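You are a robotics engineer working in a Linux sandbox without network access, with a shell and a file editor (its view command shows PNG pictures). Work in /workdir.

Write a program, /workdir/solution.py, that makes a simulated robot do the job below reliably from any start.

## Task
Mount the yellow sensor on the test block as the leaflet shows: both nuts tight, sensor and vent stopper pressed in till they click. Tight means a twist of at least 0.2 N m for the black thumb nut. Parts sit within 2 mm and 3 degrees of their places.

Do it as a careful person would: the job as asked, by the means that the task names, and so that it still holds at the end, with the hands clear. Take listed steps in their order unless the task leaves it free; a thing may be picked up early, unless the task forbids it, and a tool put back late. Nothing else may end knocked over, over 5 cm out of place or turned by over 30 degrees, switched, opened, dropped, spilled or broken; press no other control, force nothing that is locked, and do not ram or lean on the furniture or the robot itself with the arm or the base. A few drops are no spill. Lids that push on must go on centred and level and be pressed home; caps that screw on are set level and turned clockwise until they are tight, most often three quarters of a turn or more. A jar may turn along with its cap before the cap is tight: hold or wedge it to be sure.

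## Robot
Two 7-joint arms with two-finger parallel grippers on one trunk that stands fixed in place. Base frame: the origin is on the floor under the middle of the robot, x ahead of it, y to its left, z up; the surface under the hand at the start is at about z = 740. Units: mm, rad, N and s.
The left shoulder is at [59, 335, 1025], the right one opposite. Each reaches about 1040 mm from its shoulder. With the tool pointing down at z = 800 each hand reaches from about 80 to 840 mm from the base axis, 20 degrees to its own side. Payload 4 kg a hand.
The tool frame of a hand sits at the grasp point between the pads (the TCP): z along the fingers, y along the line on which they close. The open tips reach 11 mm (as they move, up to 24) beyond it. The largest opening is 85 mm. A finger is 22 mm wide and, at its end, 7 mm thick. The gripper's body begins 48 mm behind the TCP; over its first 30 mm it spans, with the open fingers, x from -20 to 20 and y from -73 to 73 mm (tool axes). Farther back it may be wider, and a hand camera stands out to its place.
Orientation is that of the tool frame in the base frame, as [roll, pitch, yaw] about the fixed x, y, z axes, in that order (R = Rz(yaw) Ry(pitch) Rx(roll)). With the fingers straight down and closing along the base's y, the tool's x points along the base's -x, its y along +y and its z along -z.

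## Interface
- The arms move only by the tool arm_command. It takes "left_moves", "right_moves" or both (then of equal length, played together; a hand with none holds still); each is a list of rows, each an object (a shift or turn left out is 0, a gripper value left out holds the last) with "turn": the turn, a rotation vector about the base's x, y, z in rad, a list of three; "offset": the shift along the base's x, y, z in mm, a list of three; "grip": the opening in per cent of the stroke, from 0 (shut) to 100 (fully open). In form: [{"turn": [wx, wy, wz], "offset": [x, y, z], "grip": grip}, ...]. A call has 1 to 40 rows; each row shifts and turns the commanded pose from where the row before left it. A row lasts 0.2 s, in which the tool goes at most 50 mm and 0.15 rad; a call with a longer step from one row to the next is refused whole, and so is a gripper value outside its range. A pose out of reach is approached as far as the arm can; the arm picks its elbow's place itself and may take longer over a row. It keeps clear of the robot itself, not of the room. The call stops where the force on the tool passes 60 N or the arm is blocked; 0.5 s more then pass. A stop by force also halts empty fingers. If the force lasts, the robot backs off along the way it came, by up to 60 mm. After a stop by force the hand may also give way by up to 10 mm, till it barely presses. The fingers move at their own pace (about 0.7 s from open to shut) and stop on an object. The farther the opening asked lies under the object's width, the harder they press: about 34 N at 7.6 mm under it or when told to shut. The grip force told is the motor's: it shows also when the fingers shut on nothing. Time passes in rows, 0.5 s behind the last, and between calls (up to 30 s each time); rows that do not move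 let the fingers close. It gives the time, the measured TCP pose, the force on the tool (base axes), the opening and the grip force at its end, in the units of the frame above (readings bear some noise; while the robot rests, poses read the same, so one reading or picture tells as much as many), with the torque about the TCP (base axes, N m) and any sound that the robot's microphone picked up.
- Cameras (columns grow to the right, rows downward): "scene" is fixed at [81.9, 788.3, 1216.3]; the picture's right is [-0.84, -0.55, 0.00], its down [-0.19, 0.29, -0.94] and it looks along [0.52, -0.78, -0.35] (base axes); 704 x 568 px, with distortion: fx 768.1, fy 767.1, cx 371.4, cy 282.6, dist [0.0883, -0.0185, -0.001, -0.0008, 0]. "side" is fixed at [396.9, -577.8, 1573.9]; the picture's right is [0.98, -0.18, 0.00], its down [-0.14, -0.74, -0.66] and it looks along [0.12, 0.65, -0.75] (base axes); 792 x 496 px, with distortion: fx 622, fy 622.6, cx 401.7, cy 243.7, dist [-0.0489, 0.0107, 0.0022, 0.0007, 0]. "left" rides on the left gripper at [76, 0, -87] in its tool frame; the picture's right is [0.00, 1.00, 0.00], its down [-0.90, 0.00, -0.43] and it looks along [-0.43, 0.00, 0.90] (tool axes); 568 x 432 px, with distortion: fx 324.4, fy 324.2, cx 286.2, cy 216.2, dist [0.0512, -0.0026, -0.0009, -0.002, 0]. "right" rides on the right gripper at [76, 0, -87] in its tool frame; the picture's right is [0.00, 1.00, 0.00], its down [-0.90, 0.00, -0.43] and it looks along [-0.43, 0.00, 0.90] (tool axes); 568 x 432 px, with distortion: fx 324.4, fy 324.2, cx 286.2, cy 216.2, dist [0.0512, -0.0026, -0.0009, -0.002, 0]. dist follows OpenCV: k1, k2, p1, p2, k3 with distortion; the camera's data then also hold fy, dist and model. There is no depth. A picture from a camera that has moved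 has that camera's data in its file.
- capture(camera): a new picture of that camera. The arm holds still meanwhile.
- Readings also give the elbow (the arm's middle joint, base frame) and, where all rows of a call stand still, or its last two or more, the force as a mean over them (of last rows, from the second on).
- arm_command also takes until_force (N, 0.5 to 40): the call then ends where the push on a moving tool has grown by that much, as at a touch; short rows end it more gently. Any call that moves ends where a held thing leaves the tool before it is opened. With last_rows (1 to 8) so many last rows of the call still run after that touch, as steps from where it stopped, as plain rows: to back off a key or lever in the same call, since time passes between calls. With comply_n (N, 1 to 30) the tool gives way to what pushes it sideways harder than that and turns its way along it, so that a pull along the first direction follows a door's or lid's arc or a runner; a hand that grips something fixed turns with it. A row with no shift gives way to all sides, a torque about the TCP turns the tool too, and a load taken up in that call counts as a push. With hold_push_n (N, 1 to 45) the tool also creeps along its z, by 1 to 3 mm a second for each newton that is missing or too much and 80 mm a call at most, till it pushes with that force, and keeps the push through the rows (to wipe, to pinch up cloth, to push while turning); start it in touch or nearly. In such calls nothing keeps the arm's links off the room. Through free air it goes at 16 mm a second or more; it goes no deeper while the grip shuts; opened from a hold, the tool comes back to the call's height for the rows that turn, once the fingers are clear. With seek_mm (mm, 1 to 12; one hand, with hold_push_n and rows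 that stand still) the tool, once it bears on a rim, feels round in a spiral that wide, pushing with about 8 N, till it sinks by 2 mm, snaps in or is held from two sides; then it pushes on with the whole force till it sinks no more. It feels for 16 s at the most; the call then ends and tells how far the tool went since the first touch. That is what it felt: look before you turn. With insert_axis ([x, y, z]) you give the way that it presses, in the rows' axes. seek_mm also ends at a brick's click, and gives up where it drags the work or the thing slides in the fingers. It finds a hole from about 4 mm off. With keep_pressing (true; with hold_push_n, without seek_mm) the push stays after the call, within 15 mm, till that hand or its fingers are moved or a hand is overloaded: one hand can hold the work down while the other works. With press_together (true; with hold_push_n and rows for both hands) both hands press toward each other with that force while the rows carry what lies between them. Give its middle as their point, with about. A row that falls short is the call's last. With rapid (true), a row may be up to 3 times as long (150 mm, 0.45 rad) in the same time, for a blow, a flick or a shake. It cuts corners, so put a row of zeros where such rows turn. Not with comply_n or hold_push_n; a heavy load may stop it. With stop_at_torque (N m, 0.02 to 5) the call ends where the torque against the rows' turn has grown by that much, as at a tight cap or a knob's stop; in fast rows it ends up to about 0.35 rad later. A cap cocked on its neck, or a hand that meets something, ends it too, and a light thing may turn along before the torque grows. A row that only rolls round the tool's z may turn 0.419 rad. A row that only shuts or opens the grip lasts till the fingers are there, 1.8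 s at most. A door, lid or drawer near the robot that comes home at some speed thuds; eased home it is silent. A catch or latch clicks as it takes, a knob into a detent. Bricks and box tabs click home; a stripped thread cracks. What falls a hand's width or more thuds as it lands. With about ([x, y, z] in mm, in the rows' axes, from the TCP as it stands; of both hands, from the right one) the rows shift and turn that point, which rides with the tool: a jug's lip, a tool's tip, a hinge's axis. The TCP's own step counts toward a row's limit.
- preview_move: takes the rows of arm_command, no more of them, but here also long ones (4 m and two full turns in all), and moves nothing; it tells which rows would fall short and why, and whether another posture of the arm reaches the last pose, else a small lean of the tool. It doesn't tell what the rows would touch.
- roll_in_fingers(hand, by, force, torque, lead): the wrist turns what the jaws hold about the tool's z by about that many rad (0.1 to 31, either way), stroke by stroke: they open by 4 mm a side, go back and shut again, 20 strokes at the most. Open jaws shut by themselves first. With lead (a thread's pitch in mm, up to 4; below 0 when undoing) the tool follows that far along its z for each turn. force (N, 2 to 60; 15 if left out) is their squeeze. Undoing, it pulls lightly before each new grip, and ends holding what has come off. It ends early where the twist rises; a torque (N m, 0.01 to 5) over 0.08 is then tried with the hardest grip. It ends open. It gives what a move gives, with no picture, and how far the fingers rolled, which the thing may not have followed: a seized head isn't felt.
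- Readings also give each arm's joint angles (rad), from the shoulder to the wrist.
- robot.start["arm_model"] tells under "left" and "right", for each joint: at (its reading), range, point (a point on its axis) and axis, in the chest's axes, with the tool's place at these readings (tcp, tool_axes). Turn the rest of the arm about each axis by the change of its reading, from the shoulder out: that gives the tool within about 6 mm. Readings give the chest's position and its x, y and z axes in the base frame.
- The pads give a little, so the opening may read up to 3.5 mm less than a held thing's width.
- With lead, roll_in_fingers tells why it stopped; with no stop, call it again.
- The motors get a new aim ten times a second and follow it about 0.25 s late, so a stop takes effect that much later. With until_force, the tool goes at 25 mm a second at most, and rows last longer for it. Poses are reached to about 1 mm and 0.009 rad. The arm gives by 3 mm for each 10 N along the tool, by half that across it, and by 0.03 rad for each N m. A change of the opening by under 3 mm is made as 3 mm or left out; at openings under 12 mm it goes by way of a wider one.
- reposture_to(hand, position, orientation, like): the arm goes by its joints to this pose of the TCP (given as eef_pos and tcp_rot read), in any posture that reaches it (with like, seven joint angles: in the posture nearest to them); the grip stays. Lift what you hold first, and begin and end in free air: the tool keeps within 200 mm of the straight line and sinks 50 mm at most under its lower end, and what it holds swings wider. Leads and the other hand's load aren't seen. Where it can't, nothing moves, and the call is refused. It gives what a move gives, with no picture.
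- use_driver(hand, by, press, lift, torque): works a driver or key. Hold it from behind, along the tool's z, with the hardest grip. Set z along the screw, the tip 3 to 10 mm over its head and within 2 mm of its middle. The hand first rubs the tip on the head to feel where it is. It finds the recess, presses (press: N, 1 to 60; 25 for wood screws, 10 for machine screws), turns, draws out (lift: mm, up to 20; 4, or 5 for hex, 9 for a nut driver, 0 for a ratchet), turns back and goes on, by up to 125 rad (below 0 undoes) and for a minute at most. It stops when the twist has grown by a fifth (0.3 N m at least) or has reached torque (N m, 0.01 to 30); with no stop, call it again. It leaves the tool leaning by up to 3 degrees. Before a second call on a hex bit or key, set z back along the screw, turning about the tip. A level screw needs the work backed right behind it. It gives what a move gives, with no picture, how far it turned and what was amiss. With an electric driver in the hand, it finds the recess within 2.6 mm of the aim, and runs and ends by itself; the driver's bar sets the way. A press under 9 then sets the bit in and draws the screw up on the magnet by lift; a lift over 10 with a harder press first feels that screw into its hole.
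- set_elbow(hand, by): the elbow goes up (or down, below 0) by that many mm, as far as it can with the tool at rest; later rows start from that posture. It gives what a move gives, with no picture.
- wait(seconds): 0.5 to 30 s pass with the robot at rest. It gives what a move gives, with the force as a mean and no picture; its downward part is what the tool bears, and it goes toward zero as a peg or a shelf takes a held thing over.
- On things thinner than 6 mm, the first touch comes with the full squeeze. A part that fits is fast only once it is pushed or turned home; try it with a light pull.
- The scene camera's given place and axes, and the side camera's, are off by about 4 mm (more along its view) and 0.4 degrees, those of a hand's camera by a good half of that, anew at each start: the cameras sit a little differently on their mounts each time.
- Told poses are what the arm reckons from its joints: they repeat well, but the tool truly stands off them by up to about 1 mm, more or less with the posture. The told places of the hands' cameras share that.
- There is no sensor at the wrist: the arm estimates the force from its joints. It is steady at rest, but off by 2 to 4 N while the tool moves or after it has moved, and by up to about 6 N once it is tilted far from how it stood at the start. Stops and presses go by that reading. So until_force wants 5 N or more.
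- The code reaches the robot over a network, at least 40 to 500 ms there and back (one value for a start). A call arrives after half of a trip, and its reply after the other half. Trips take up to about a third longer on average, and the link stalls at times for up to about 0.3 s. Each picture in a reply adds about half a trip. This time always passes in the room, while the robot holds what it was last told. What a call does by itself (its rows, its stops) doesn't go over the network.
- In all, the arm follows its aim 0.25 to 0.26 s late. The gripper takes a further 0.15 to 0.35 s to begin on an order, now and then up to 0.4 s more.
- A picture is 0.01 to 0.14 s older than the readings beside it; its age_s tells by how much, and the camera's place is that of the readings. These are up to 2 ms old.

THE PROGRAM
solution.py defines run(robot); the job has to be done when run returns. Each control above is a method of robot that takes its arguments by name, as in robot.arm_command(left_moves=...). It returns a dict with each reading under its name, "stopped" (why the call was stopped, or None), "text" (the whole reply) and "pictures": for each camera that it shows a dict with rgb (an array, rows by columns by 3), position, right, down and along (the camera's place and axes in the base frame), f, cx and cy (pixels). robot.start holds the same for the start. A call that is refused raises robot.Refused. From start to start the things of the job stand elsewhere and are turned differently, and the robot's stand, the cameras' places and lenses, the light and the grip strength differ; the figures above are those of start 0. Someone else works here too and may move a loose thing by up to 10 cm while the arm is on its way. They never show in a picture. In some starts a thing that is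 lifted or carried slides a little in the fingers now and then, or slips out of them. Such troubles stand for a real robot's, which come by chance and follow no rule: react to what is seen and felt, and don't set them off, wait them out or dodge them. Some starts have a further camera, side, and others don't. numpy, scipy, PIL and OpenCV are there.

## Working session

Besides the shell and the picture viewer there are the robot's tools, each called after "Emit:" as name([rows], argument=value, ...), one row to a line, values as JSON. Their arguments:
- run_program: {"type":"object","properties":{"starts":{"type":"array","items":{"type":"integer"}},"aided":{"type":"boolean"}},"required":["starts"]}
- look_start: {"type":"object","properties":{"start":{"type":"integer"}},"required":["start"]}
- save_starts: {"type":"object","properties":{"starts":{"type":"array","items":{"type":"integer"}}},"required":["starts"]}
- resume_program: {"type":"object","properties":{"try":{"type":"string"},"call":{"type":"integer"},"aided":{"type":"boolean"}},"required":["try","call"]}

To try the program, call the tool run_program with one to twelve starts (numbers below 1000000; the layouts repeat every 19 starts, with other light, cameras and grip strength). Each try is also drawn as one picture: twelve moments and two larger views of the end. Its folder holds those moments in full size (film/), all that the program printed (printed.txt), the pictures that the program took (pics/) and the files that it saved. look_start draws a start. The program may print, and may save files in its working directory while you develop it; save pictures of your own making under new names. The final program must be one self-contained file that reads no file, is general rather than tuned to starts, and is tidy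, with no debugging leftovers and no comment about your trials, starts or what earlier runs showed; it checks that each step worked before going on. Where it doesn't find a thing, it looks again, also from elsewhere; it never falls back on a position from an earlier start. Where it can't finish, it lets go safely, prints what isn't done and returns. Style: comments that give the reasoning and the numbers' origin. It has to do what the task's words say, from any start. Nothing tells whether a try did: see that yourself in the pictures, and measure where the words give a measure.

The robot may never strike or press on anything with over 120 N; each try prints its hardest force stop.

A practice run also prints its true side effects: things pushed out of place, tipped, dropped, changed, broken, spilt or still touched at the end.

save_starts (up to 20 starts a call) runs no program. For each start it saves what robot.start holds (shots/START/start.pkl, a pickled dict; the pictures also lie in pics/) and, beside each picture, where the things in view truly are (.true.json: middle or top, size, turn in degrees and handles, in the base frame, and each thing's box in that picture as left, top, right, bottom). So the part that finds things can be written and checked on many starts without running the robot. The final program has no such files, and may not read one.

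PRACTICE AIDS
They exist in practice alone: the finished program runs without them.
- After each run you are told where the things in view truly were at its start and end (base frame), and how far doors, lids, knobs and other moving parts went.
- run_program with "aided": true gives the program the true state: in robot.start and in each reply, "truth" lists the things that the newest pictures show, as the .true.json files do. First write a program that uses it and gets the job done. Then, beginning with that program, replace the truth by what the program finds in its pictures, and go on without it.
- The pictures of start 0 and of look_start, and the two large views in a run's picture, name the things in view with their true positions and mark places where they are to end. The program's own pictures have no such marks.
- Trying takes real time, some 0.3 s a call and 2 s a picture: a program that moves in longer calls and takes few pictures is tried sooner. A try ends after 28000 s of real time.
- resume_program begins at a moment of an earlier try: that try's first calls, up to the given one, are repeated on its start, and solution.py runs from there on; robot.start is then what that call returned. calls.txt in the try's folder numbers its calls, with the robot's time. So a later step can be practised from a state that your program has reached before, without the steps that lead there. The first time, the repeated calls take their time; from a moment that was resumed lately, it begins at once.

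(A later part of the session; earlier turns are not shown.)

Emit:
run_program(starts=[128,139,140,141,142,143,144,145,146,147,148,149])

```text
start 128: the program ran to its end; ended at 1080 s after 432 calls; force stops 0; side effects: none; picture: runs/067_start128/film.png
truly, at the start (base frame, mm): centring ring middle [453.0, 97.0, 745.0], turned 58.0 degrees; adapter flange middle [562.0, 121.0, 755.0], turned 115.0 degrees; claw clamp middle [696.0, -91.0, 749.0], turned -168.0 degrees; claw clamp middle [699.0, -272.0, 749.0], turned 121.0 degrees; black thumb nut middle [598.0, -332.0, 748.0], turned 177.0 degrees; black thumb nut middle [473.0, -156.0, 748.0], turned 112.0 degrees; yellow sensor middle [660.0, 241.0, 756.0], turned 103.0 degrees; vent stopper middle [713.0, 145.0, 749.0], turned 142.0 degrees
truly, at the end (base frame, mm): centring ring middle [580.0, -70.0, 776.0], turned 44.0 degrees; adapter flange middle [580.0, -69.0, 793.0], turned 99.0 degrees; claw clamp middle [580.0, -33.0, 783.0], turned 90.0 degrees; claw clamp middle [580.0, -106.0, 783.0], turned -90.0 degrees; black thumb nut middle [580.0, -112.0, 800.0], turned 169.0 degrees; black thumb nut middle [580.0, -28.0, 800.0], turned 79.0 degrees; yellow sensor middle [580.0, -69.0, 832.0], turned -64.0 degrees; vent stopper middle [580.0, -162.0, 776.0], turned -168.0 degrees; red scrap tray middle [610.0, 410.0, 754.0], turned -90.0 degrees; silver end plate middle [430.0, -760.0, 755.0], turned -90.0 degrees; new filter element middle [600.0, 770.0, 768.0], turned -90.0 degrees

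start 139: the program ran to its end; ended at 1058 s after 458 calls; force stops 0; side effects: none; picture: runs/067_start139/film.png
truly, at the start (base frame, mm): centring ring middle [520.0, 88.0, 745.0], turned 36.0 degrees; adapter flange middle [725.0, 244.0, 755.0], turned -59.0 degrees; claw clamp middle [736.0, -82.0, 749.0], turned -116.0 degrees; claw clamp middle [766.0, -158.0, 749.0], turned -99.0 degrees; black thumb nut middle [511.0, -179.0, 748.0], turned 112.0 degrees; black thumb nut middle [729.0, -215.0, 748.0], turned 132.0 degrees; yellow sensor middle [537.0, 167.0, 756.0], turned 8.0 degrees; vent stopper middle [766.0, 1.0, 749.0], turned -83.0 degrees
truly, at the end (base frame, mm): centring ring middle [630.0, -20.0, 776.0], turned 21.0 degrees; adapter flange middle [631.0, -20.0, 793.0], turned -75.0 degrees; claw clamp middle [630.0, 16.0, 783.0], turned 90.0 degrees; claw clamp middle [630.0, -56.0, 783.0], turned -89.0 degrees; black thumb nut middle [630.0, -62.0, 800.0], turned 92.0 degrees; black thumb nut middle [630.0, 22.0, 800.0], turned 136.0 degrees; yellow sensor middle [631.0, -20.0, 832.0], turned -135.0 degrees; vent stopper middle [630.0, -112.0, 776.0], turned -164.0 degrees; silver end plate middle [480.0, -710.0, 755.0], turned -90.0 degrees; red scrap tray middle [660.0, 460.0, 754.0], turned -90.0 degrees

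start 140: the program ran to its end; ended at 1106 s after 435 calls; force stops 0; side effects: none; picture: runs/067_start140/film.png
truly, at the start (base frame, mm): centring ring middle [590.0, 167.0, 745.0], turned 175.0 degrees; adapter flange middle [480.0, 67.0, 755.0], turned -51.0 degrees; claw clamp middle [431.0, -180.0, 749.0], turned 63.0 degrees; claw clamp middle [378.0, -332.0, 749.0], turned 10.0 degrees; black thumb nut middle [666.0, -169.0, 748.0], turned 77.0 degrees; black thumb nut middle [621.0, -348.0, 748.0], turned -4.0 degrees; yellow sensor middle [674.0, 98.0, 756.0], turned -125.0 degrees; vent stopper middle [789.0, -98.0, 749.0], turned -174.0 degrees; red scrap tray middle [610.0, 360.0, 754.0], turned -90.0 degrees; sensor stand middle [720.0, -10.0, 751.0], turned -90.0 degrees
truly, at the end (base frame, mm): centring ring middle [580.0, -120.0, 776.0], turned 145.0 degrees; adapter flange middle [580.0, -120.0, 793.0], turned -81.0 degrees; claw clamp middle [580.0, -84.0, 783.0], turned 90.0 degrees; claw clamp middle [580.0, -156.0, 783.0], turned -90.0 degrees; black thumb nut middle [580.0, -78.0, 800.0], turned 46.0 degrees; black thumb nut middle [580.0, -162.0, 800.0], turned -25.0 degrees; yellow sensor middle [580.0, -120.0, 832.0], turned 75.0 degrees; vent stopper middle [580.0, -212.0, 776.0], turned -70.0 degrees; red scrap tray middle [610.0, 360.0, 754.0], turned -90.0 degrees; new filter element middle [600.0, 720.0, 768.0], turned -90.0 degrees; silver end plate middle [430.0, -810.0, 755.0], turned -90.0 degrees

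start 141: the program ran to its end; ended at 1043 s after 393 calls; force stops 0; side effects: none; picture: runs/067_start141/film.png
truly, at the start (base frame, mm): centring ring middle [633.0, 76.0, 745.0], turned -32.0 degrees; adapter flange middle [392.0, -75.0, 755.0], turned 51.0 degrees; claw clamp middle [586.0, -263.0, 749.0], turned 163.0 degrees; claw clamp middle [633.0, -351.0, 749.0], turned -137.0 degrees; black thumb nut middle [698.0, -104.0, 748.0], turned 37.0 degrees; black thumb nut middle [733.0, -263.0, 748.0], turned 70.0 degrees; yellow sensor middle [538.0, 179.0, 756.0], turned -121.0 degrees; vent stopper middle [680.0, 182.0, 749.0], turned -11.0 degrees
truly, at the end (base frame, mm): centring ring middle [580.0, -69.0, 776.0], turned -47.0 degrees; adapter flange middle [580.0, -69.0, 793.0], turned 67.0 degrees; claw clamp middle [580.0, -34.0, 783.0], turned 90.0 degrees; claw clamp middle [580.0, -106.0, 783.0], turned -90.0 degrees; black thumb nut middle [580.0, -28.0, 800.0], turned 4.0 degrees; black thumb nut middle [580.0, -112.0, 800.0], turned 55.0 degrees; yellow sensor middle [580.0, -69.0, 832.0], turned 60.0 degrees; vent stopper middle [580.0, -162.0, 776.0], turned 173.0 degrees; red scrap tray middle [610.0, 410.0, 754.0], turned -90.0 degrees; silver end plate middle [430.0, -760.0, 755.0], turned -90.0 degrees

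start 142: the program ran to its end; ended at 1038 s after 432 calls; force stops 0; side effects: none; picture: runs/067_start142/film.png
truly, at the start (base frame, mm): centring ring middle [434.0, 8.0, 745.0], turned -13.0 degrees; adapter flange middle [745.0, -23.0, 755.0], turned -127.0 degrees; claw clamp middle [594.0, -147.0, 749.0], turned -4.0 degrees; claw clamp middle [481.0, -153.0, 749.0], turned -120.0 degrees; black thumb nut middle [715.0, -188.0, 748.0], turned 1.0 degrees; black thumb nut middle [684.0, -119.0, 748.0], turned 122.0 degrees; yellow sensor middle [814.0, 275.0, 756.0], turned -110.0 degrees; vent stopper middle [461.0, 201.0, 749.0], turned 49.0 degrees; sensor stand middle [720.0, 140.0, 751.0], turned -90.0 degrees; red scrap tray middle [610.0, 510.0, 754.0], turned -90.0 degrees
truly, at the end (base frame, mm): centring ring middle [580.0, 30.0, 776.0], turned -29.0 degrees; adapter flange middle [580.0, 29.0, 793.0], turned -68.0 degrees; claw clamp middle [580.0, 67.0, 783.0], turned 90.0 degrees; claw clamp middle [580.0, -6.0, 783.0], turned -90.0 degrees; black thumb nut middle [580.0, -12.0, 800.0], turned -22.0 degrees; black thumb nut middle [580.0, 72.0, 800.0], turned 100.0 degrees; yellow sensor middle [580.0, 29.0, 832.0], turned 51.0 degrees; vent stopper middle [580.0, -62.0, 776.0], turned -134.0 degrees; silver end plate middle [430.0, -660.0, 755.0], turned -90.0 degrees; red scrap tray middle [610.0, 510.0, 754.0], turned -90.0 degrees; black middle plate middle [430.0, -780.0, 745.0], turned -90.0 degrees; thin stator middle [530.0, -780.0, 749.0], turned -90.0 degrees

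start 143: the program ran to its end; ended at 990 s after 397 calls; force stops 0; side effects: none; picture: runs/067_start143/film.png
truly, at the start (base frame, mm): centring ring middle [434.0, -46.0, 745.0], turned -161.0 degrees; adapter flange middle [461.0, 231.0, 755.0], turned -171.0 degrees; claw clamp middle [454.0, 52.0, 749.0], turned 65.0 degrees; claw clamp middle [705.0, 91.0, 749.0], turned 150.0 degrees; black thumb nut middle [451.0, 120.0, 748.0], turned -122.0 degrees; black thumb nut middle [731.0, -153.0, 748.0], turned -98.0 degrees; yellow sensor middle [574.0, 241.0, 756.0], turned 74.0 degrees; vent stopper middle [647.0, 160.0, 749.0], turned -166.0 degrees; sensor stand middle [693.0, 216.0, 751.0], turned -97.0 degrees; red scrap tray middle [610.0, 510.0, 754.0], turned -90.0 degrees
truly, at the end (base frame, mm): centring ring middle [581.0, 30.0, 776.0], turned -160.0 degrees; adapter flange middle [581.0, 30.0, 793.0], turned 174.0 degrees; claw clamp middle [580.0, -5.0, 783.0], turned -90.0 degrees; claw clamp middle [581.0, 66.0, 783.0], turned 90.0 degrees; black thumb nut middle [580.0, 72.0, 800.0], turned -156.0 degrees; black thumb nut middle [580.0, -12.0, 800.0], turned -132.0 degrees; yellow sensor middle [581.0, 30.0, 832.0], turned -120.0 degrees; vent stopper middle [580.0, -62.0, 776.0], turned -84.0 degrees; silver end plate middle [430.0, -660.0, 755.0], turned -90.0 degrees; red scrap tray middle [610.0, 510.0, 754.0], turned -90.0 degrees; black middle plate middle [430.0, -780.0, 745.0], turned -90.0 degrees; thin stator middle [530.0, -780.0, 749.0], turned -90.0 degrees

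start 144: the program ran to its end; ended at 1066 s after 408 calls; force stops 0; side effects: none; picture: runs/067_start144/film.png
truly, at the start (base frame, mm): centring ring middle [431.0, 70.0, 745.0], turned 172.0 degrees; adapter flange middle [533.0, 308.0, 755.0], turned -131.0 degrees; claw clamp middle [376.0, -128.0, 749.0], turned 61.0 degrees; claw clamp middle [575.0, -194.0, 749.0], turned -109.0 degrees; black thumb nut middle [596.0, 193.0, 748.0], turned 38.0 degrees; black thumb nut middle [707.0, -216.0, 748.0], turned -127.0 degrees; yellow sensor middle [731.0, -48.0, 756.0], turned -38.0 degrees; vent stopper middle [714.0, 217.0, 749.0], turned 133.0 degrees; sensor stand middle [720.0, 140.0, 751.0], turned -90.0 degrees
truly, at the end (base frame, mm): centring ring middle [580.0, 30.0, 776.0], turned 173.0 degrees; adapter flange middle [580.0, 30.0, 793.0], turned -162.0 degrees; claw clamp middle [580.0, -6.0, 783.0], turned -90.0 degrees; claw clamp middle [580.0, 67.0, 783.0], turned 90.0 degrees; black thumb nut middle [580.0, 72.0, 800.0], turned -19.0 degrees; black thumb nut middle [580.0, -12.0, 800.0], turned -158.0 degrees; yellow sensor middle [580.0, 30.0, 832.0], turned 79.0 degrees; vent stopper middle [580.0, -62.0, 776.0], turned -152.0 degrees; silver end plate middle [430.0, -660.0, 755.0], turned -90.0 degrees; red scrap tray middle [610.0, 510.0, 754.0], turned -90.0 degrees; black middle plate middle [430.0, -780.0, 745.0], turned -90.0 degrees; thin stator middle [530.0, -780.0, 749.0], turned -90.0 degrees

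start 145: the program ran to its end; ended at 1002 s after 413 calls; force stops 0; side effects: none; picture: runs/067_start145/film.png
truly, at the start (base frame, mm): centring ring middle [690.0, 370.0, 745.0], turned -87.0 degrees; adapter flange middle [518.0, 356.0, 755.0], turned -83.0 degrees; claw clamp middle [429.0, 22.0, 749.0], turned -112.0 degrees; claw clamp middle [807.0, -197.0, 749.0], turned 107.0 degrees; black thumb nut middle [593.0, -108.0, 748.0], turned -7.0 degrees; black thumb nut middle [468.0, -60.0, 748.0], turned -85.0 degrees; yellow sensor middle [421.0, 229.0, 756.0], turned 167.0 degrees; vent stopper middle [658.0, -31.0, 749.0], turned -95.0 degrees; sensor stand middle [720.0, 190.0, 751.0], turned -90.0 degrees; red scrap tray middle [610.0, 560.0, 754.0], turned -90.0 degrees
truly, at the end (base frame, mm): centring ring middle [580.0, 81.0, 776.0], turned -117.0 degrees; adapter flange middle [580.0, 80.0, 793.0], turned -112.0 degrees; claw clamp middle [580.0, 116.0, 783.0], turned 91.0 degrees; claw clamp middle [581.0, 44.0, 783.0], turned -90.0 degrees; black thumb nut middle [580.0, 122.0, 800.0], turned -24.0 degrees; black thumb nut middle [580.0, 38.0, 800.0], turned -106.0 degrees; yellow sensor middle [580.0, 80.0, 832.0], turned -150.0 degrees; vent stopper middle [580.0, -12.0, 776.0], turned -82.0 degrees; silver end plate middle [430.0, -610.0, 755.0], turned -90.0 degrees; red scrap tray middle [610.0, 560.0, 754.0], turned -90.0 degrees; black middle plate middle [430.0, -730.0, 745.0], turned -90.0 degrees; thin stator middle [530.0, -730.0, 749.0], turned -90.0 degrees; thick stator middle [630.0, -730.0, 753.0], turned -90.0 degrees

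start 146: the program ran to its end; ended at 1012 s after 423 calls; force stops 0; side effects: none; picture: runs/067_start146/film.png
truly, at the start (base frame, mm): centring ring middle [485.0, -38.0, 745.0], turned -113.0 degrees; adapter flange middle [592.0, 153.0, 755.0], turned -120.0 degrees; claw clamp middle [683.0, -302.0, 749.0], turned -113.0 degrees; claw clamp middle [784.0, -278.0, 749.0], turned 86.0 degrees; black thumb nut middle [712.0, -143.0, 748.0], turned -58.0 degrees; black thumb nut middle [564.0, -246.0, 748.0], turned 179.0 degrees; yellow sensor middle [663.0, 251.0, 756.0], turned -74.0 degrees; vent stopper middle [717.0, 1.0, 749.0], turned 62.0 degrees
truly, at the end (base frame, mm): centring ring middle [630.0, -20.0, 776.0], turned -129.0 degrees; adapter flange middle [631.0, -21.0, 793.0], turned -133.0 degrees; claw clamp middle [630.0, 17.0, 783.0], turned 91.0 degrees; claw clamp middle [630.0, -56.0, 783.0], turned -90.0 degrees; black thumb nut middle [630.0, 22.0, 800.0], turned -61.0 degrees; black thumb nut middle [630.0, -62.0, 800.0], turned 160.0 degrees; yellow sensor middle [631.0, -21.0, 832.0], turned 76.0 degrees; vent stopper middle [630.0, -112.0, 776.0], turned -129.0 degrees; silver end plate middle [480.0, -710.0, 755.0], turned -90.0 degrees; red scrap tray middle [660.0, 460.0, 754.0], turned -90.0 degrees

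start 147: the program ran to its end; ended at 1088 s after 427 calls; force stops 0; side effects: none; picture: runs/067_start147/film.png
truly, at the start (base frame, mm): centring ring middle [453.0, 97.0, 745.0], turned 58.0 degrees; adapter flange middle [562.0, 121.0, 755.0], turned 115.0 degrees; claw clamp middle [696.0, -91.0, 749.0], turned -168.0 degrees; claw clamp middle [699.0, -272.0, 749.0], turned 121.0 degrees; black thumb nut middle [598.0, -332.0, 748.0], turned 177.0 degrees; black thumb nut middle [473.0, -156.0, 748.0], turned 112.0 degrees; yellow sensor middle [660.0, 241.0, 756.0], turned 103.0 degrees; vent stopper middle [713.0, 145.0, 749.0], turned 142.0 degrees; sensor stand middle [720.0, 40.0, 751.0], turned -90.0 degrees; red scrap tray middle [610.0, 410.0, 754.0], turned -90.0 degrees
truly, at the end (base frame, mm): centring ring middle [581.0, -70.0, 776.0], turned 44.0 degrees; adapter flange middle [580.0, -69.0, 793.0], turned 107.0 degrees; claw clamp middle [580.0, -34.0, 783.0], turned 90.0 degrees; claw clamp middle [580.0, -106.0, 783.0], turned -90.0 degrees; black thumb nut middle [580.0, -112.0, 800.0], turned 171.0 degrees; black thumb nut middle [580.0, -28.0, 800.0], turned 79.0 degrees; yellow sensor middle [580.0, -69.0, 832.0], turned -85.0 degrees; vent stopper middle [580.0, -162.0, 776.0], turned -57.0 degrees; red scrap tray middle [610.0, 410.0, 754.0], turned -90.0 degrees; silver end plate middle [430.0, -760.0, 755.0], turned -90.0 degrees; new filter element middle [600.0, 770.0, 768.0], turned -90.0 degrees

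start 148: the program ran to its end; ended at 1064 s after 400 calls; force stops 0; side effects: none; picture: runs/067_start148/film.png
truly, at the start (base frame, mm): centring ring middle [647.0, 285.0, 745.0], turned -179.0 degrees; adapter flange middle [444.0, 201.0, 755.0], turned -32.0 degrees; claw clamp middle [665.0, -251.0, 749.0], turned -63.0 degrees; claw clamp middle [538.0, -171.0, 749.0], turned 142.0 degrees; black thumb nut middle [484.0, 26.0, 748.0], turned -23.0 degrees; black thumb nut middle [675.0, -62.0, 748.0], turned 67.0 degrees; yellow sensor middle [507.0, 373.0, 756.0], turned -66.0 degrees; vent stopper middle [447.0, 95.0, 749.0], turned -153.0 degrees
truly, at the end (base frame, mm): centring ring middle [581.0, 80.0, 776.0], turned 166.0 degrees; adapter flange middle [581.0, 80.0, 793.0], turned -66.0 degrees; claw clamp middle [580.0, 45.0, 783.0], turned -90.0 degrees; claw clamp middle [580.0, 116.0, 783.0], turned 90.0 degrees; black thumb nut middle [580.0, 38.0, 800.0], turned -47.0 degrees; black thumb nut middle [580.0, 122.0, 800.0], turned 52.0 degrees; yellow sensor middle [581.0, 80.0, 832.0], turned 74.0 degrees; vent stopper middle [580.0, -12.0, 776.0], turned -136.0 degrees; silver end plate middle [430.0, -610.0, 755.0], turned -90.0 degrees; red scrap tray middle [610.0, 560.0, 754.0], turned -90.0 degrees; black middle plate middle [430.0, -730.0, 745.0], turned -90.0 degrees; thin stator middle [530.0, -730.0, 749.0], turned -90.0 degrees; thick stator middle [630.0, -730.0, 753.0], turned -90.0 degrees

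start 149: the program ran to its end; ended at 1025 s after 405 calls; force stops 0; side effects: none; picture: runs/067_start149/film.png
truly, at the start (base frame, mm): centring ring middle [688.0, 396.0, 745.0], turned -123.0 degrees; adapter flange middle [687.0, 70.0, 755.0], turned 89.0 degrees; claw clamp middle [672.0, -293.0, 749.0], turned -73.0 degrees; claw clamp middle [468.0, -232.0, 749.0], turned 26.0 degrees; black thumb nut middle [657.0, -214.0, 748.0], turned -21.0 degrees; black thumb nut middle [678.0, -113.0, 748.0], turned 174.0 degrees; yellow sensor middle [376.0, 277.0, 756.0], turned -17.0 degrees; vent stopper middle [518.0, 174.0, 749.0], turned -113.0 degrees; sensor stand middle [720.0, 190.0, 751.0], turned -90.0 degrees
truly, at the end (base frame, mm): centring ring middle [580.0, 80.0, 776.0], turned -137.0 degrees; adapter flange middle [580.0, 79.0, 793.0], turned 92.0 degrees; claw clamp middle [580.0, 44.0, 783.0], turned -90.0 degrees; claw clamp middle [580.0, 116.0, 783.0], turned 90.0 degrees; black thumb nut middle [580.0, 38.0, 800.0], turned -41.0 degrees; black thumb nut middle [580.0, 122.0, 800.0], turned 169.0 degrees; yellow sensor middle [580.0, 79.0, 832.0], turned 77.0 degrees; vent stopper middle [580.0, -12.0, 776.0], turned -35.0 degrees; silver end plate middle [430.0, -610.0, 755.0], turned -90.0 degrees; red scrap tray middle [610.0, 560.0, 754.0], turned -90.0 degrees; black middle plate middle [430.0, -730.0, 745.0], turned -90.0 degrees; thin stator middle [530.0, -730.0, 749.0], turned -90.0 degrees; thick stator middle [630.0, -730.0, 753.0], turned -90.0 degrees
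```

```bash
cd /workdir && cmp solution.py runs/067_start149/solution.py && echo same; ls runs | tail -15; wc -l solution.py; ls runs/067_start149
```

```text
same
064_start130
065_start130
066_start130
067_start128
067_start139
067_start140
067_start141
067_start142
067_start143
067_start144
067_start145
067_start146
067_start147
067_start148
067_start149
1771 solution.py
calls.txt
film
film.png
pics
printed.txt
solution.py
```

View /workdir/runs/067_start149/film.png

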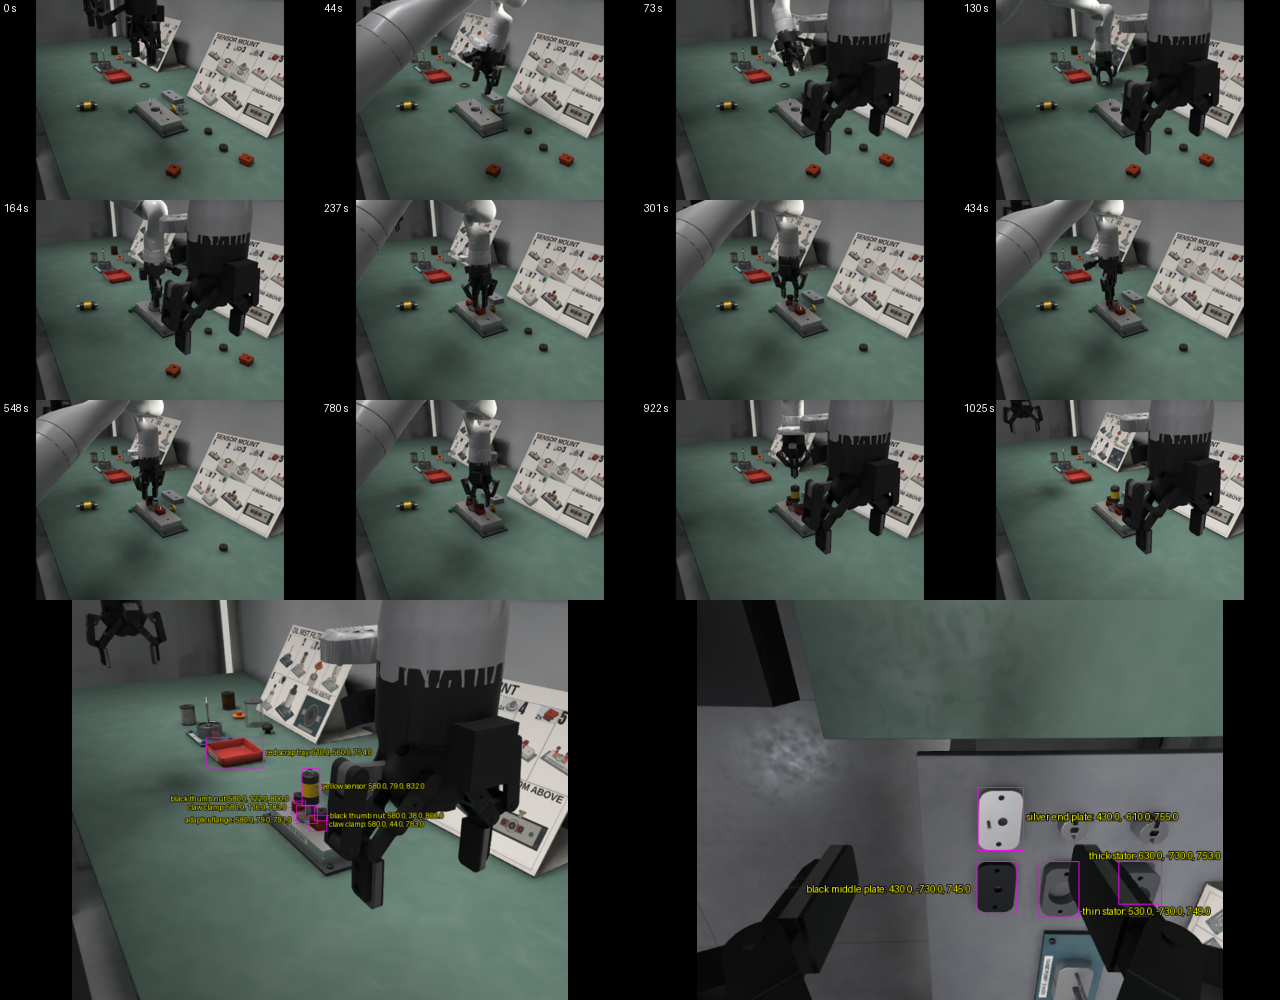

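Emit:
run_program(starts=[150,151,152,153,154,155,156,157])

```text
start 150: the program ran to its end; ended at 1220 s after 464 calls; force stops 0; side effects: none; picture: runs/068_start150/film.png
truly, at the start (base frame, mm): centring ring middle [593.0, 219.0, 745.0], turned -100.0 degrees; adapter flange middle [798.0, 46.0, 755.0], turned 118.0 degrees; claw clamp middle [739.0, 263.0, 749.0], turned -173.0 degrees; claw clamp middle [604.0, -260.0, 749.0], turned -78.0 degrees; black thumb nut middle [663.0, -116.0, 748.0], turned 106.0 degrees; black thumb nut middle [652.0, -218.0, 748.0], turned -90.0 degrees; yellow sensor middle [560.0, 2.0, 756.0], turned -138.0 degrees; vent stopper middle [610.0, 352.0, 749.0], turned 44.0 degrees
truly, at the end (base frame, mm): centring ring middle [680.0, 80.0, 776.0], turned -130.0 degrees; adapter flange middle [680.0, 79.0, 793.0], turned 75.0 degrees; claw clamp middle [680.0, 116.0, 783.0], turned 90.0 degrees; claw clamp middle [679.0, 44.0, 783.0], turned -90.0 degrees; black thumb nut middle [680.0, 122.0, 800.0], turned 85.0 degrees; black thumb nut middle [680.0, 38.0, 800.0], turned -108.0 degrees; yellow sensor middle [680.0, 79.0, 832.0], turned 90.0 degrees; vent stopper middle [680.0, -12.0, 776.0], turned -151.0 degrees; silver end plate middle [530.0, -610.0, 755.0], turned -90.0 degrees; black middle plate middle [530.0, -730.0, 745.0], turned -90.0 degrees; red scrap tray middle [710.0, 560.0, 754.0], turned -90.0 degrees; thin stator middle [630.0, -730.0, 749.0], turned -90.0 degrees

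start 151: the program ran to its end; ended at 1033 s after 454 calls; force stops 0; side effects: none; picture: runs/068_start151/film.png
truly, at the start (base frame, mm): centring ring middle [507.0, 184.0, 745.0], turned -169.0 degrees; adapter flange middle [628.0, 283.0, 755.0], turned -115.0 degrees; claw clamp middle [564.0, -190.0, 749.0], turned 48.0 degrees; claw clamp middle [658.0, -223.0, 749.0], turned -175.0 degrees; black thumb nut middle [736.0, -181.0, 748.0], turned -61.0 degrees; black thumb nut middle [625.0, -140.0, 748.0], turned 180.0 degrees; yellow sensor middle [472.0, 69.0, 756.0], turned 5.0 degrees; vent stopper middle [672.0, -98.0, 749.0], turned 108.0 degrees
truly, at the end (base frame, mm): centring ring middle [630.0, 80.0, 776.0], turned -169.0 degrees; adapter flange middle [630.0, 80.0, 793.0], turned -145.0 degrees; claw clamp middle [630.0, 117.0, 783.0], turned 90.0 degrees; claw clamp middle [630.0, 44.0, 783.0], turned -90.0 degrees; black thumb nut middle [630.0, 38.0, 800.0], turned -81.0 degrees; black thumb nut middle [630.0, 122.0, 800.0], turned 159.0 degrees; yellow sensor middle [630.0, 80.0, 832.0], turned -108.0 degrees; vent stopper middle [630.0, -12.0, 776.0], turned -98.0 degrees; silver end plate middle [480.0, -610.0, 755.0], turned -90.0 degrees; black middle plate middle [480.0, -730.0, 745.0], turned -90.0 degrees; red scrap tray middle [660.0, 560.0, 754.0], turned -90.0 degrees; thin stator middle [580.0, -730.0, 749.0], turned -90.0 degrees

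start 152: the program ran to its end; ended at 1034 s after 427 calls; force stops 0; side effects: none; picture: runs/068_start152/film.png
truly, at the start (base frame, mm): centring ring middle [493.0, 49.0, 745.0], turned -60.0 degrees; adapter flange middle [673.0, 326.0, 755.0], turned -147.0 degrees; claw clamp middle [418.0, -34.0, 749.0], turned -99.0 degrees; claw clamp middle [766.0, 5.0, 749.0], turned -40.0 degrees; black thumb nut middle [754.0, -143.0, 748.0], turned 97.0 degrees; black thumb nut middle [771.0, -255.0, 748.0], turned -82.0 degrees; yellow sensor middle [504.0, 150.0, 756.0], turned -67.0 degrees; vent stopper middle [519.0, 213.0, 749.0], turned -120.0 degrees; sensor stand middle [770.0, 240.0, 751.0], turned -90.0 degrees
truly, at the end (base frame, mm): centring ring middle [631.0, 130.0, 776.0], turned -42.0 degrees; adapter flange middle [630.0, 130.0, 793.0], turned -162.0 degrees; claw clamp middle [630.0, 94.0, 783.0], turned -90.0 degrees; claw clamp middle [630.0, 167.0, 783.0], turned 90.0 degrees; black thumb nut middle [630.0, 172.0, 800.0], turned 121.0 degrees; black thumb nut middle [630.0, 88.0, 800.0], turned -122.0 degrees; yellow sensor middle [630.0, 130.0, 832.0], turned 75.0 degrees; vent stopper middle [630.0, 38.0, 776.0], turned -134.0 degrees; silver end plate middle [480.0, -560.0, 755.0], turned -90.0 degrees; black middle plate middle [480.0, -680.0, 745.0], turned -90.0 degrees; thin stator middle [580.0, -680.0, 749.0], turned -90.0 degrees; red scrap tray middle [660.0, 610.0, 754.0], turned -90.0 degrees; thick stator middle [680.0, -680.0, 753.0], turned -90.0 degrees

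start 153: the program ran to its end; ended at 1095 s after 438 calls; force stops 0; side effects: none; picture: runs/068_start153/film.png
truly, at the start (base frame, mm): centring ring middle [598.0, 299.0, 745.0], turned 165.0 degrees; adapter flange middle [521.0, 110.0, 755.0], turned 71.0 degrees; claw clamp middle [790.0, -56.0, 749.0], turned 123.0 degrees; claw clamp middle [536.0, -226.0, 749.0], turned -44.0 degrees; black thumb nut middle [544.0, 19.0, 748.0], turned 21.0 degrees; black thumb nut middle [704.0, -222.0, 748.0], turned -175.0 degrees; yellow sensor middle [684.0, 323.0, 756.0], turned 61.0 degrees; vent stopper middle [674.0, 360.0, 749.0], turned 86.0 degrees
truly, at the end (base frame, mm): centring ring middle [630.0, 80.0, 776.0], turned 151.0 degrees; adapter flange middle [630.0, 80.0, 793.0], turned 74.0 degrees; claw clamp middle [630.0, 116.0, 783.0], turned 90.0 degrees; claw clamp middle [630.0, 45.0, 783.0], turned -90.0 degrees; black thumb nut middle [630.0, 122.0, 800.0], turned 4.0 degrees; black thumb nut middle [630.0, 38.0, 800.0], turned -179.0 degrees; yellow sensor middle [630.0, 80.0, 832.0], turned -33.0 degrees; vent stopper middle [630.0, -12.0, 776.0], turned -18.0 degrees; silver end plate middle [480.0, -610.0, 755.0], turned -90.0 degrees; black middle plate middle [480.0, -730.0, 745.0], turned -90.0 degrees; red scrap tray middle [660.0, 560.0, 754.0], turned -90.0 degrees; thin stator middle [580.0, -730.0, 749.0], turned -90.0 degrees

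start 154: the program ran to its end; ended at 1094 s after 431 calls; force stops 0; side effects: none; picture: runs/068_start154/film.png
truly, at the start (base frame, mm): centring ring middle [724.0, -15.0, 745.0], turned -35.0 degrees; adapter flange middle [453.0, -29.0, 755.0], turned -57.0 degrees; claw clamp middle [709.0, -98.0, 749.0], turned -29.0 degrees; claw clamp middle [534.0, -284.0, 749.0], turned 49.0 degrees; black thumb nut middle [604.0, -329.0, 748.0], turned 143.0 degrees; black thumb nut middle [716.0, -164.0, 748.0], turned 144.0 degrees; yellow sensor middle [620.0, 231.0, 756.0], turned -82.0 degrees; vent stopper middle [521.0, 266.0, 749.0], turned -129.0 degrees; sensor stand middle [720.0, 90.0, 751.0], turned -90.0 degrees
truly, at the end (base frame, mm): centring ring middle [580.0, -20.0, 776.0], turned 7.0 degrees; adapter flange middle [580.0, -20.0, 793.0], turned -57.0 degrees; claw clamp middle [579.0, 16.0, 783.0], turned 90.0 degrees; claw clamp middle [580.0, -55.0, 783.0], turned -90.0 degrees; black thumb nut middle [580.0, -62.0, 800.0], turned 137.0 degrees; black thumb nut middle [580.0, 22.0, 800.0], turned 104.0 degrees; yellow sensor middle [580.0, -20.0, 832.0], turned 60.0 degrees; vent stopper middle [580.0, -112.0, 776.0], turned -151.0 degrees; red scrap tray middle [610.0, 460.0, 754.0], turned -90.0 degrees; silver end plate middle [430.0, -710.0, 755.0], turned -90.0 degrees; black middle plate middle [430.0, -830.0, 745.0], turned -90.0 degrees

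start 155: the program ran to its end; ended at 1045 s after 398 calls; force stops 0; side effects: none; picture: runs/068_start155/film.png
truly, at the start (base frame, mm): centring ring middle [606.0, 397.0, 745.0], turned 62.0 degrees; adapter flange middle [386.0, 175.0, 755.0], turned -159.0 degrees; claw clamp middle [672.0, 48.0, 749.0], turned -107.0 degrees; claw clamp middle [716.0, -115.0, 749.0], turned -169.0 degrees; black thumb nut middle [462.0, 58.0, 748.0], turned 178.0 degrees; black thumb nut middle [656.0, -127.0, 748.0], turned 30.0 degrees; yellow sensor middle [605.0, 282.0, 756.0], turned -169.0 degrees; vent stopper middle [453.0, 357.0, 749.0], turned -61.0 degrees; sensor stand middle [720.0, 240.0, 751.0], turned -90.0 degrees
truly, at the end (base frame, mm): centring ring middle [580.0, 130.0, 776.0], turned 18.0 degrees; adapter flange middle [581.0, 130.0, 793.0], turned -159.0 degrees; claw clamp middle [580.0, 166.0, 783.0], turned 90.0 degrees; claw clamp middle [580.0, 95.0, 783.0], turned -91.0 degrees; black thumb nut middle [580.0, 172.0, 800.0], turned 161.0 degrees; black thumb nut middle [580.0, 88.0, 800.0], turned -12.0 degrees; yellow sensor middle [581.0, 130.0, 832.0], turned -75.0 degrees; vent stopper middle [580.0, 38.0, 776.0], turned -125.0 degrees; silver end plate middle [430.0, -560.0, 755.0], turned -90.0 degrees; black middle plate middle [430.0, -680.0, 745.0], turned -90.0 degrees; thin stator middle [530.0, -680.0, 749.0], turned -90.0 degrees; red scrap tray middle [610.0, 610.0, 754.0], turned -90.0 degrees; thick stator middle [630.0, -680.0, 753.0], turned -90.0 degrees

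start 156: the program ran to its end; ended at 1072 s after 471 calls; force stops 0; side effects: none; picture: runs/068_start156/film.png
truly, at the start (base frame, mm): centring ring middle [452.0, 69.0, 745.0], turned 10.0 degrees; adapter flange middle [699.0, 71.0, 755.0], turned -57.0 degrees; claw clamp middle [774.0, 93.0, 749.0], turned 89.0 degrees; claw clamp middle [580.0, -109.0, 749.0], turned -29.0 degrees; black thumb nut middle [767.0, -290.0, 748.0], turned -98.0 degrees; black thumb nut middle [747.0, -40.0, 748.0], turned -29.0 degrees; yellow sensor middle [584.0, 336.0, 756.0], turned 62.0 degrees; vent stopper middle [761.0, 173.0, 749.0], turned 103.0 degrees; sensor stand middle [720.0, 190.0, 751.0], turned -90.0 degrees
truly, at the end (base frame, mm): centring ring middle [580.0, 80.0, 776.0], turned -4.0 degrees; adapter flange middle [580.0, 80.0, 793.0], turned -58.0 degrees; claw clamp middle [580.0, 45.0, 783.0], turned -90.0 degrees; claw clamp middle [580.0, 117.0, 783.0], turned 90.0 degrees; black thumb nut middle [580.0, 38.0, 800.0], turned -118.0 degrees; black thumb nut middle [580.0, 122.0, 800.0], turned 26.0 degrees; yellow sensor middle [580.0, 80.0, 832.0], turned -120.0 degrees; vent stopper middle [580.0, -12.0, 776.0], turned -61.0 degrees; silver end plate middle [430.0, -610.0, 755.0], turned -90.0 degrees; red scrap tray middle [610.0, 560.0, 754.0], turned -90.0 degrees; black middle plate middle [430.0, -730.0, 745.0], turned -90.0 degrees; thin stator middle [530.0, -730.0, 749.0], turned -90.0 degrees; thick stator middle [630.0, -730.0, 753.0], turned -90.0 degrees

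start 157: the program ran to its end; ended at 1118 s after 487 calls; force stops 0; side effects: none; picture: runs/068_start157/film.png
truly, at the start (base frame, mm): centring ring middle [624.0, 202.0, 745.0], turned -79.0 degrees; adapter flange middle [776.0, 19.0, 755.0], turned -10.0 degrees; claw clamp middle [740.0, -74.0, 749.0], turned -138.0 degrees; claw clamp middle [531.0, 32.0, 749.0], turned 2.0 degrees; black thumb nut middle [525.0, -162.0, 748.0], turned -97.0 degrees; black thumb nut middle [624.0, -293.0, 748.0], turned -17.0 degrees; yellow sensor middle [785.0, 267.0, 756.0], turned 168.0 degrees; vent stopper middle [692.0, 283.0, 749.0], turned -176.0 degrees; sensor stand middle [770.0, 140.0, 751.0], turned -90.0 degrees
truly, at the end (base frame, mm): centring ring middle [631.0, 30.0, 776.0], turned -94.0 degrees; adapter flange middle [631.0, 30.0, 793.0], turned 46.0 degrees; claw clamp middle [629.0, -6.0, 783.0], turned -90.0 degrees; claw clamp middle [630.0, 66.0, 783.0], turned 90.0 degrees; black thumb nut middle [630.0, 72.0, 800.0], turned -104.0 degrees; black thumb nut middle [630.0, -12.0, 800.0], turned -38.0 degrees; yellow sensor middle [631.0, 30.0, 832.0], turned 152.0 degrees; vent stopper middle [630.0, -62.0, 776.0], turned 117.0 degrees; silver end plate middle [480.0, -660.0, 755.0], turned -90.0 degrees; red scrap tray middle [660.0, 510.0, 754.0], turned -90.0 degrees; black middle plate middle [480.0, -780.0, 745.0], turned -90.0 degrees
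```

```bash
cd /workdir && for d in runs/067_start* runs/068_start*; do echo "$d: $(cmp -s solution.py $d/solution.py && echo same-program) | $(tr '\n' ' ' < $d/printed.txt | cut -c1-200)"; done; grep -nE "open\(|pickle|truth|imwrite|\.save\(" solution.py | head
```

```text
runs/067_start128: same-program | 
runs/067_start139: same-program | 
runs/067_start140: same-program | 
runs/067_start141: same-program | 
runs/067_start142: same-program | 
runs/067_start143: same-program | 
runs/067_start144: same-program | 
runs/067_start145: same-program | 
runs/067_start146: same-program | 
runs/067_start147: same-program | 
runs/067_start148: same-program | 
runs/067_start149: same-program | 
runs/068_start150: same-program | 
runs/068_start151: same-program | 
runs/068_start152: same-program | 
runs/068_start153: same-program | 
runs/068_start154: same-program | 
runs/068_start155: same-program | 
runs/068_start156: same-program | 
runs/068_start157: same-program | 
```

View /workdir/runs/068_start157/film.png

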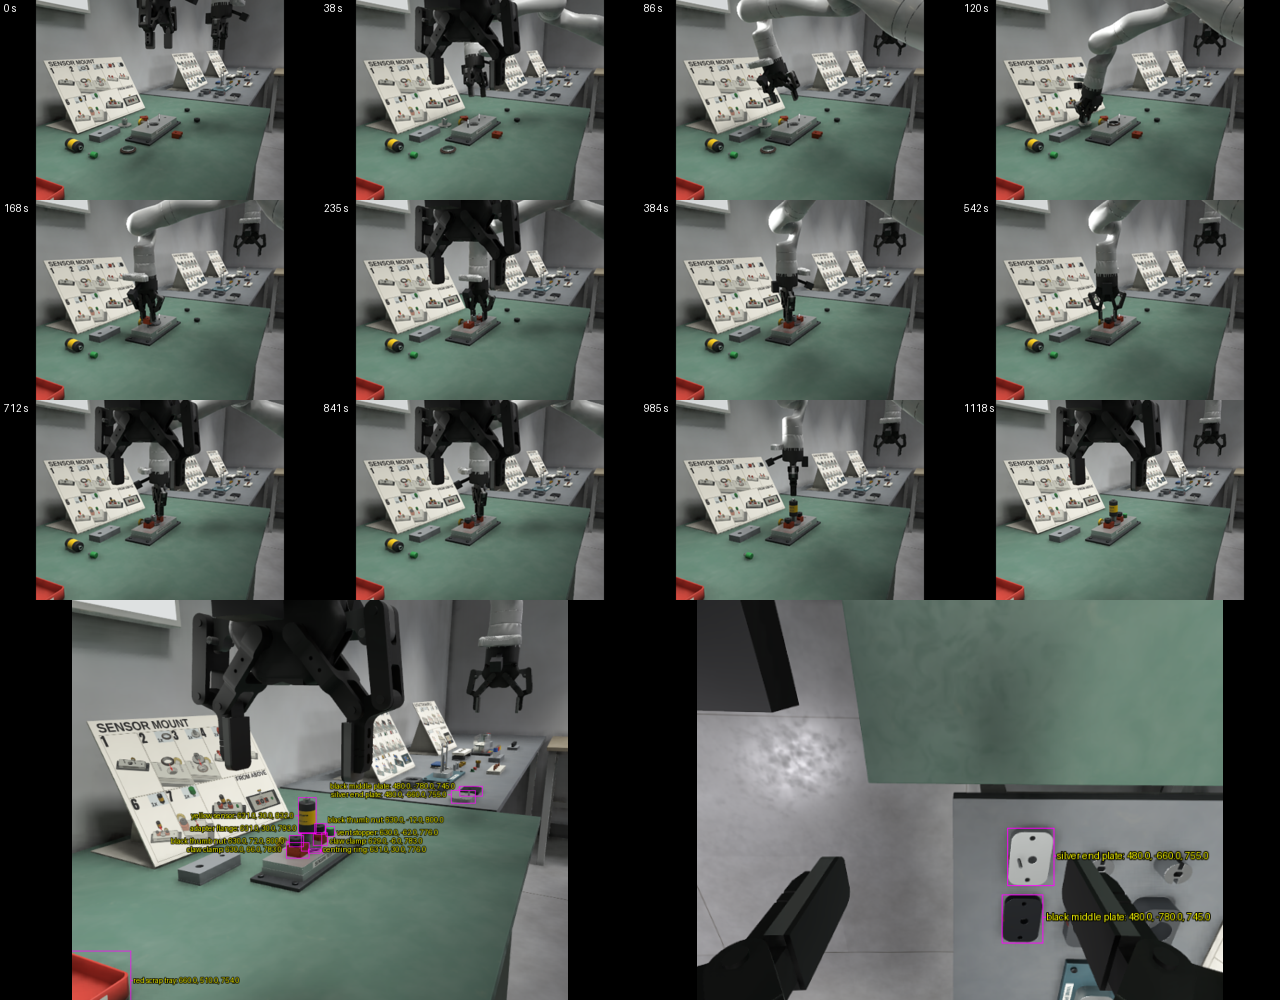

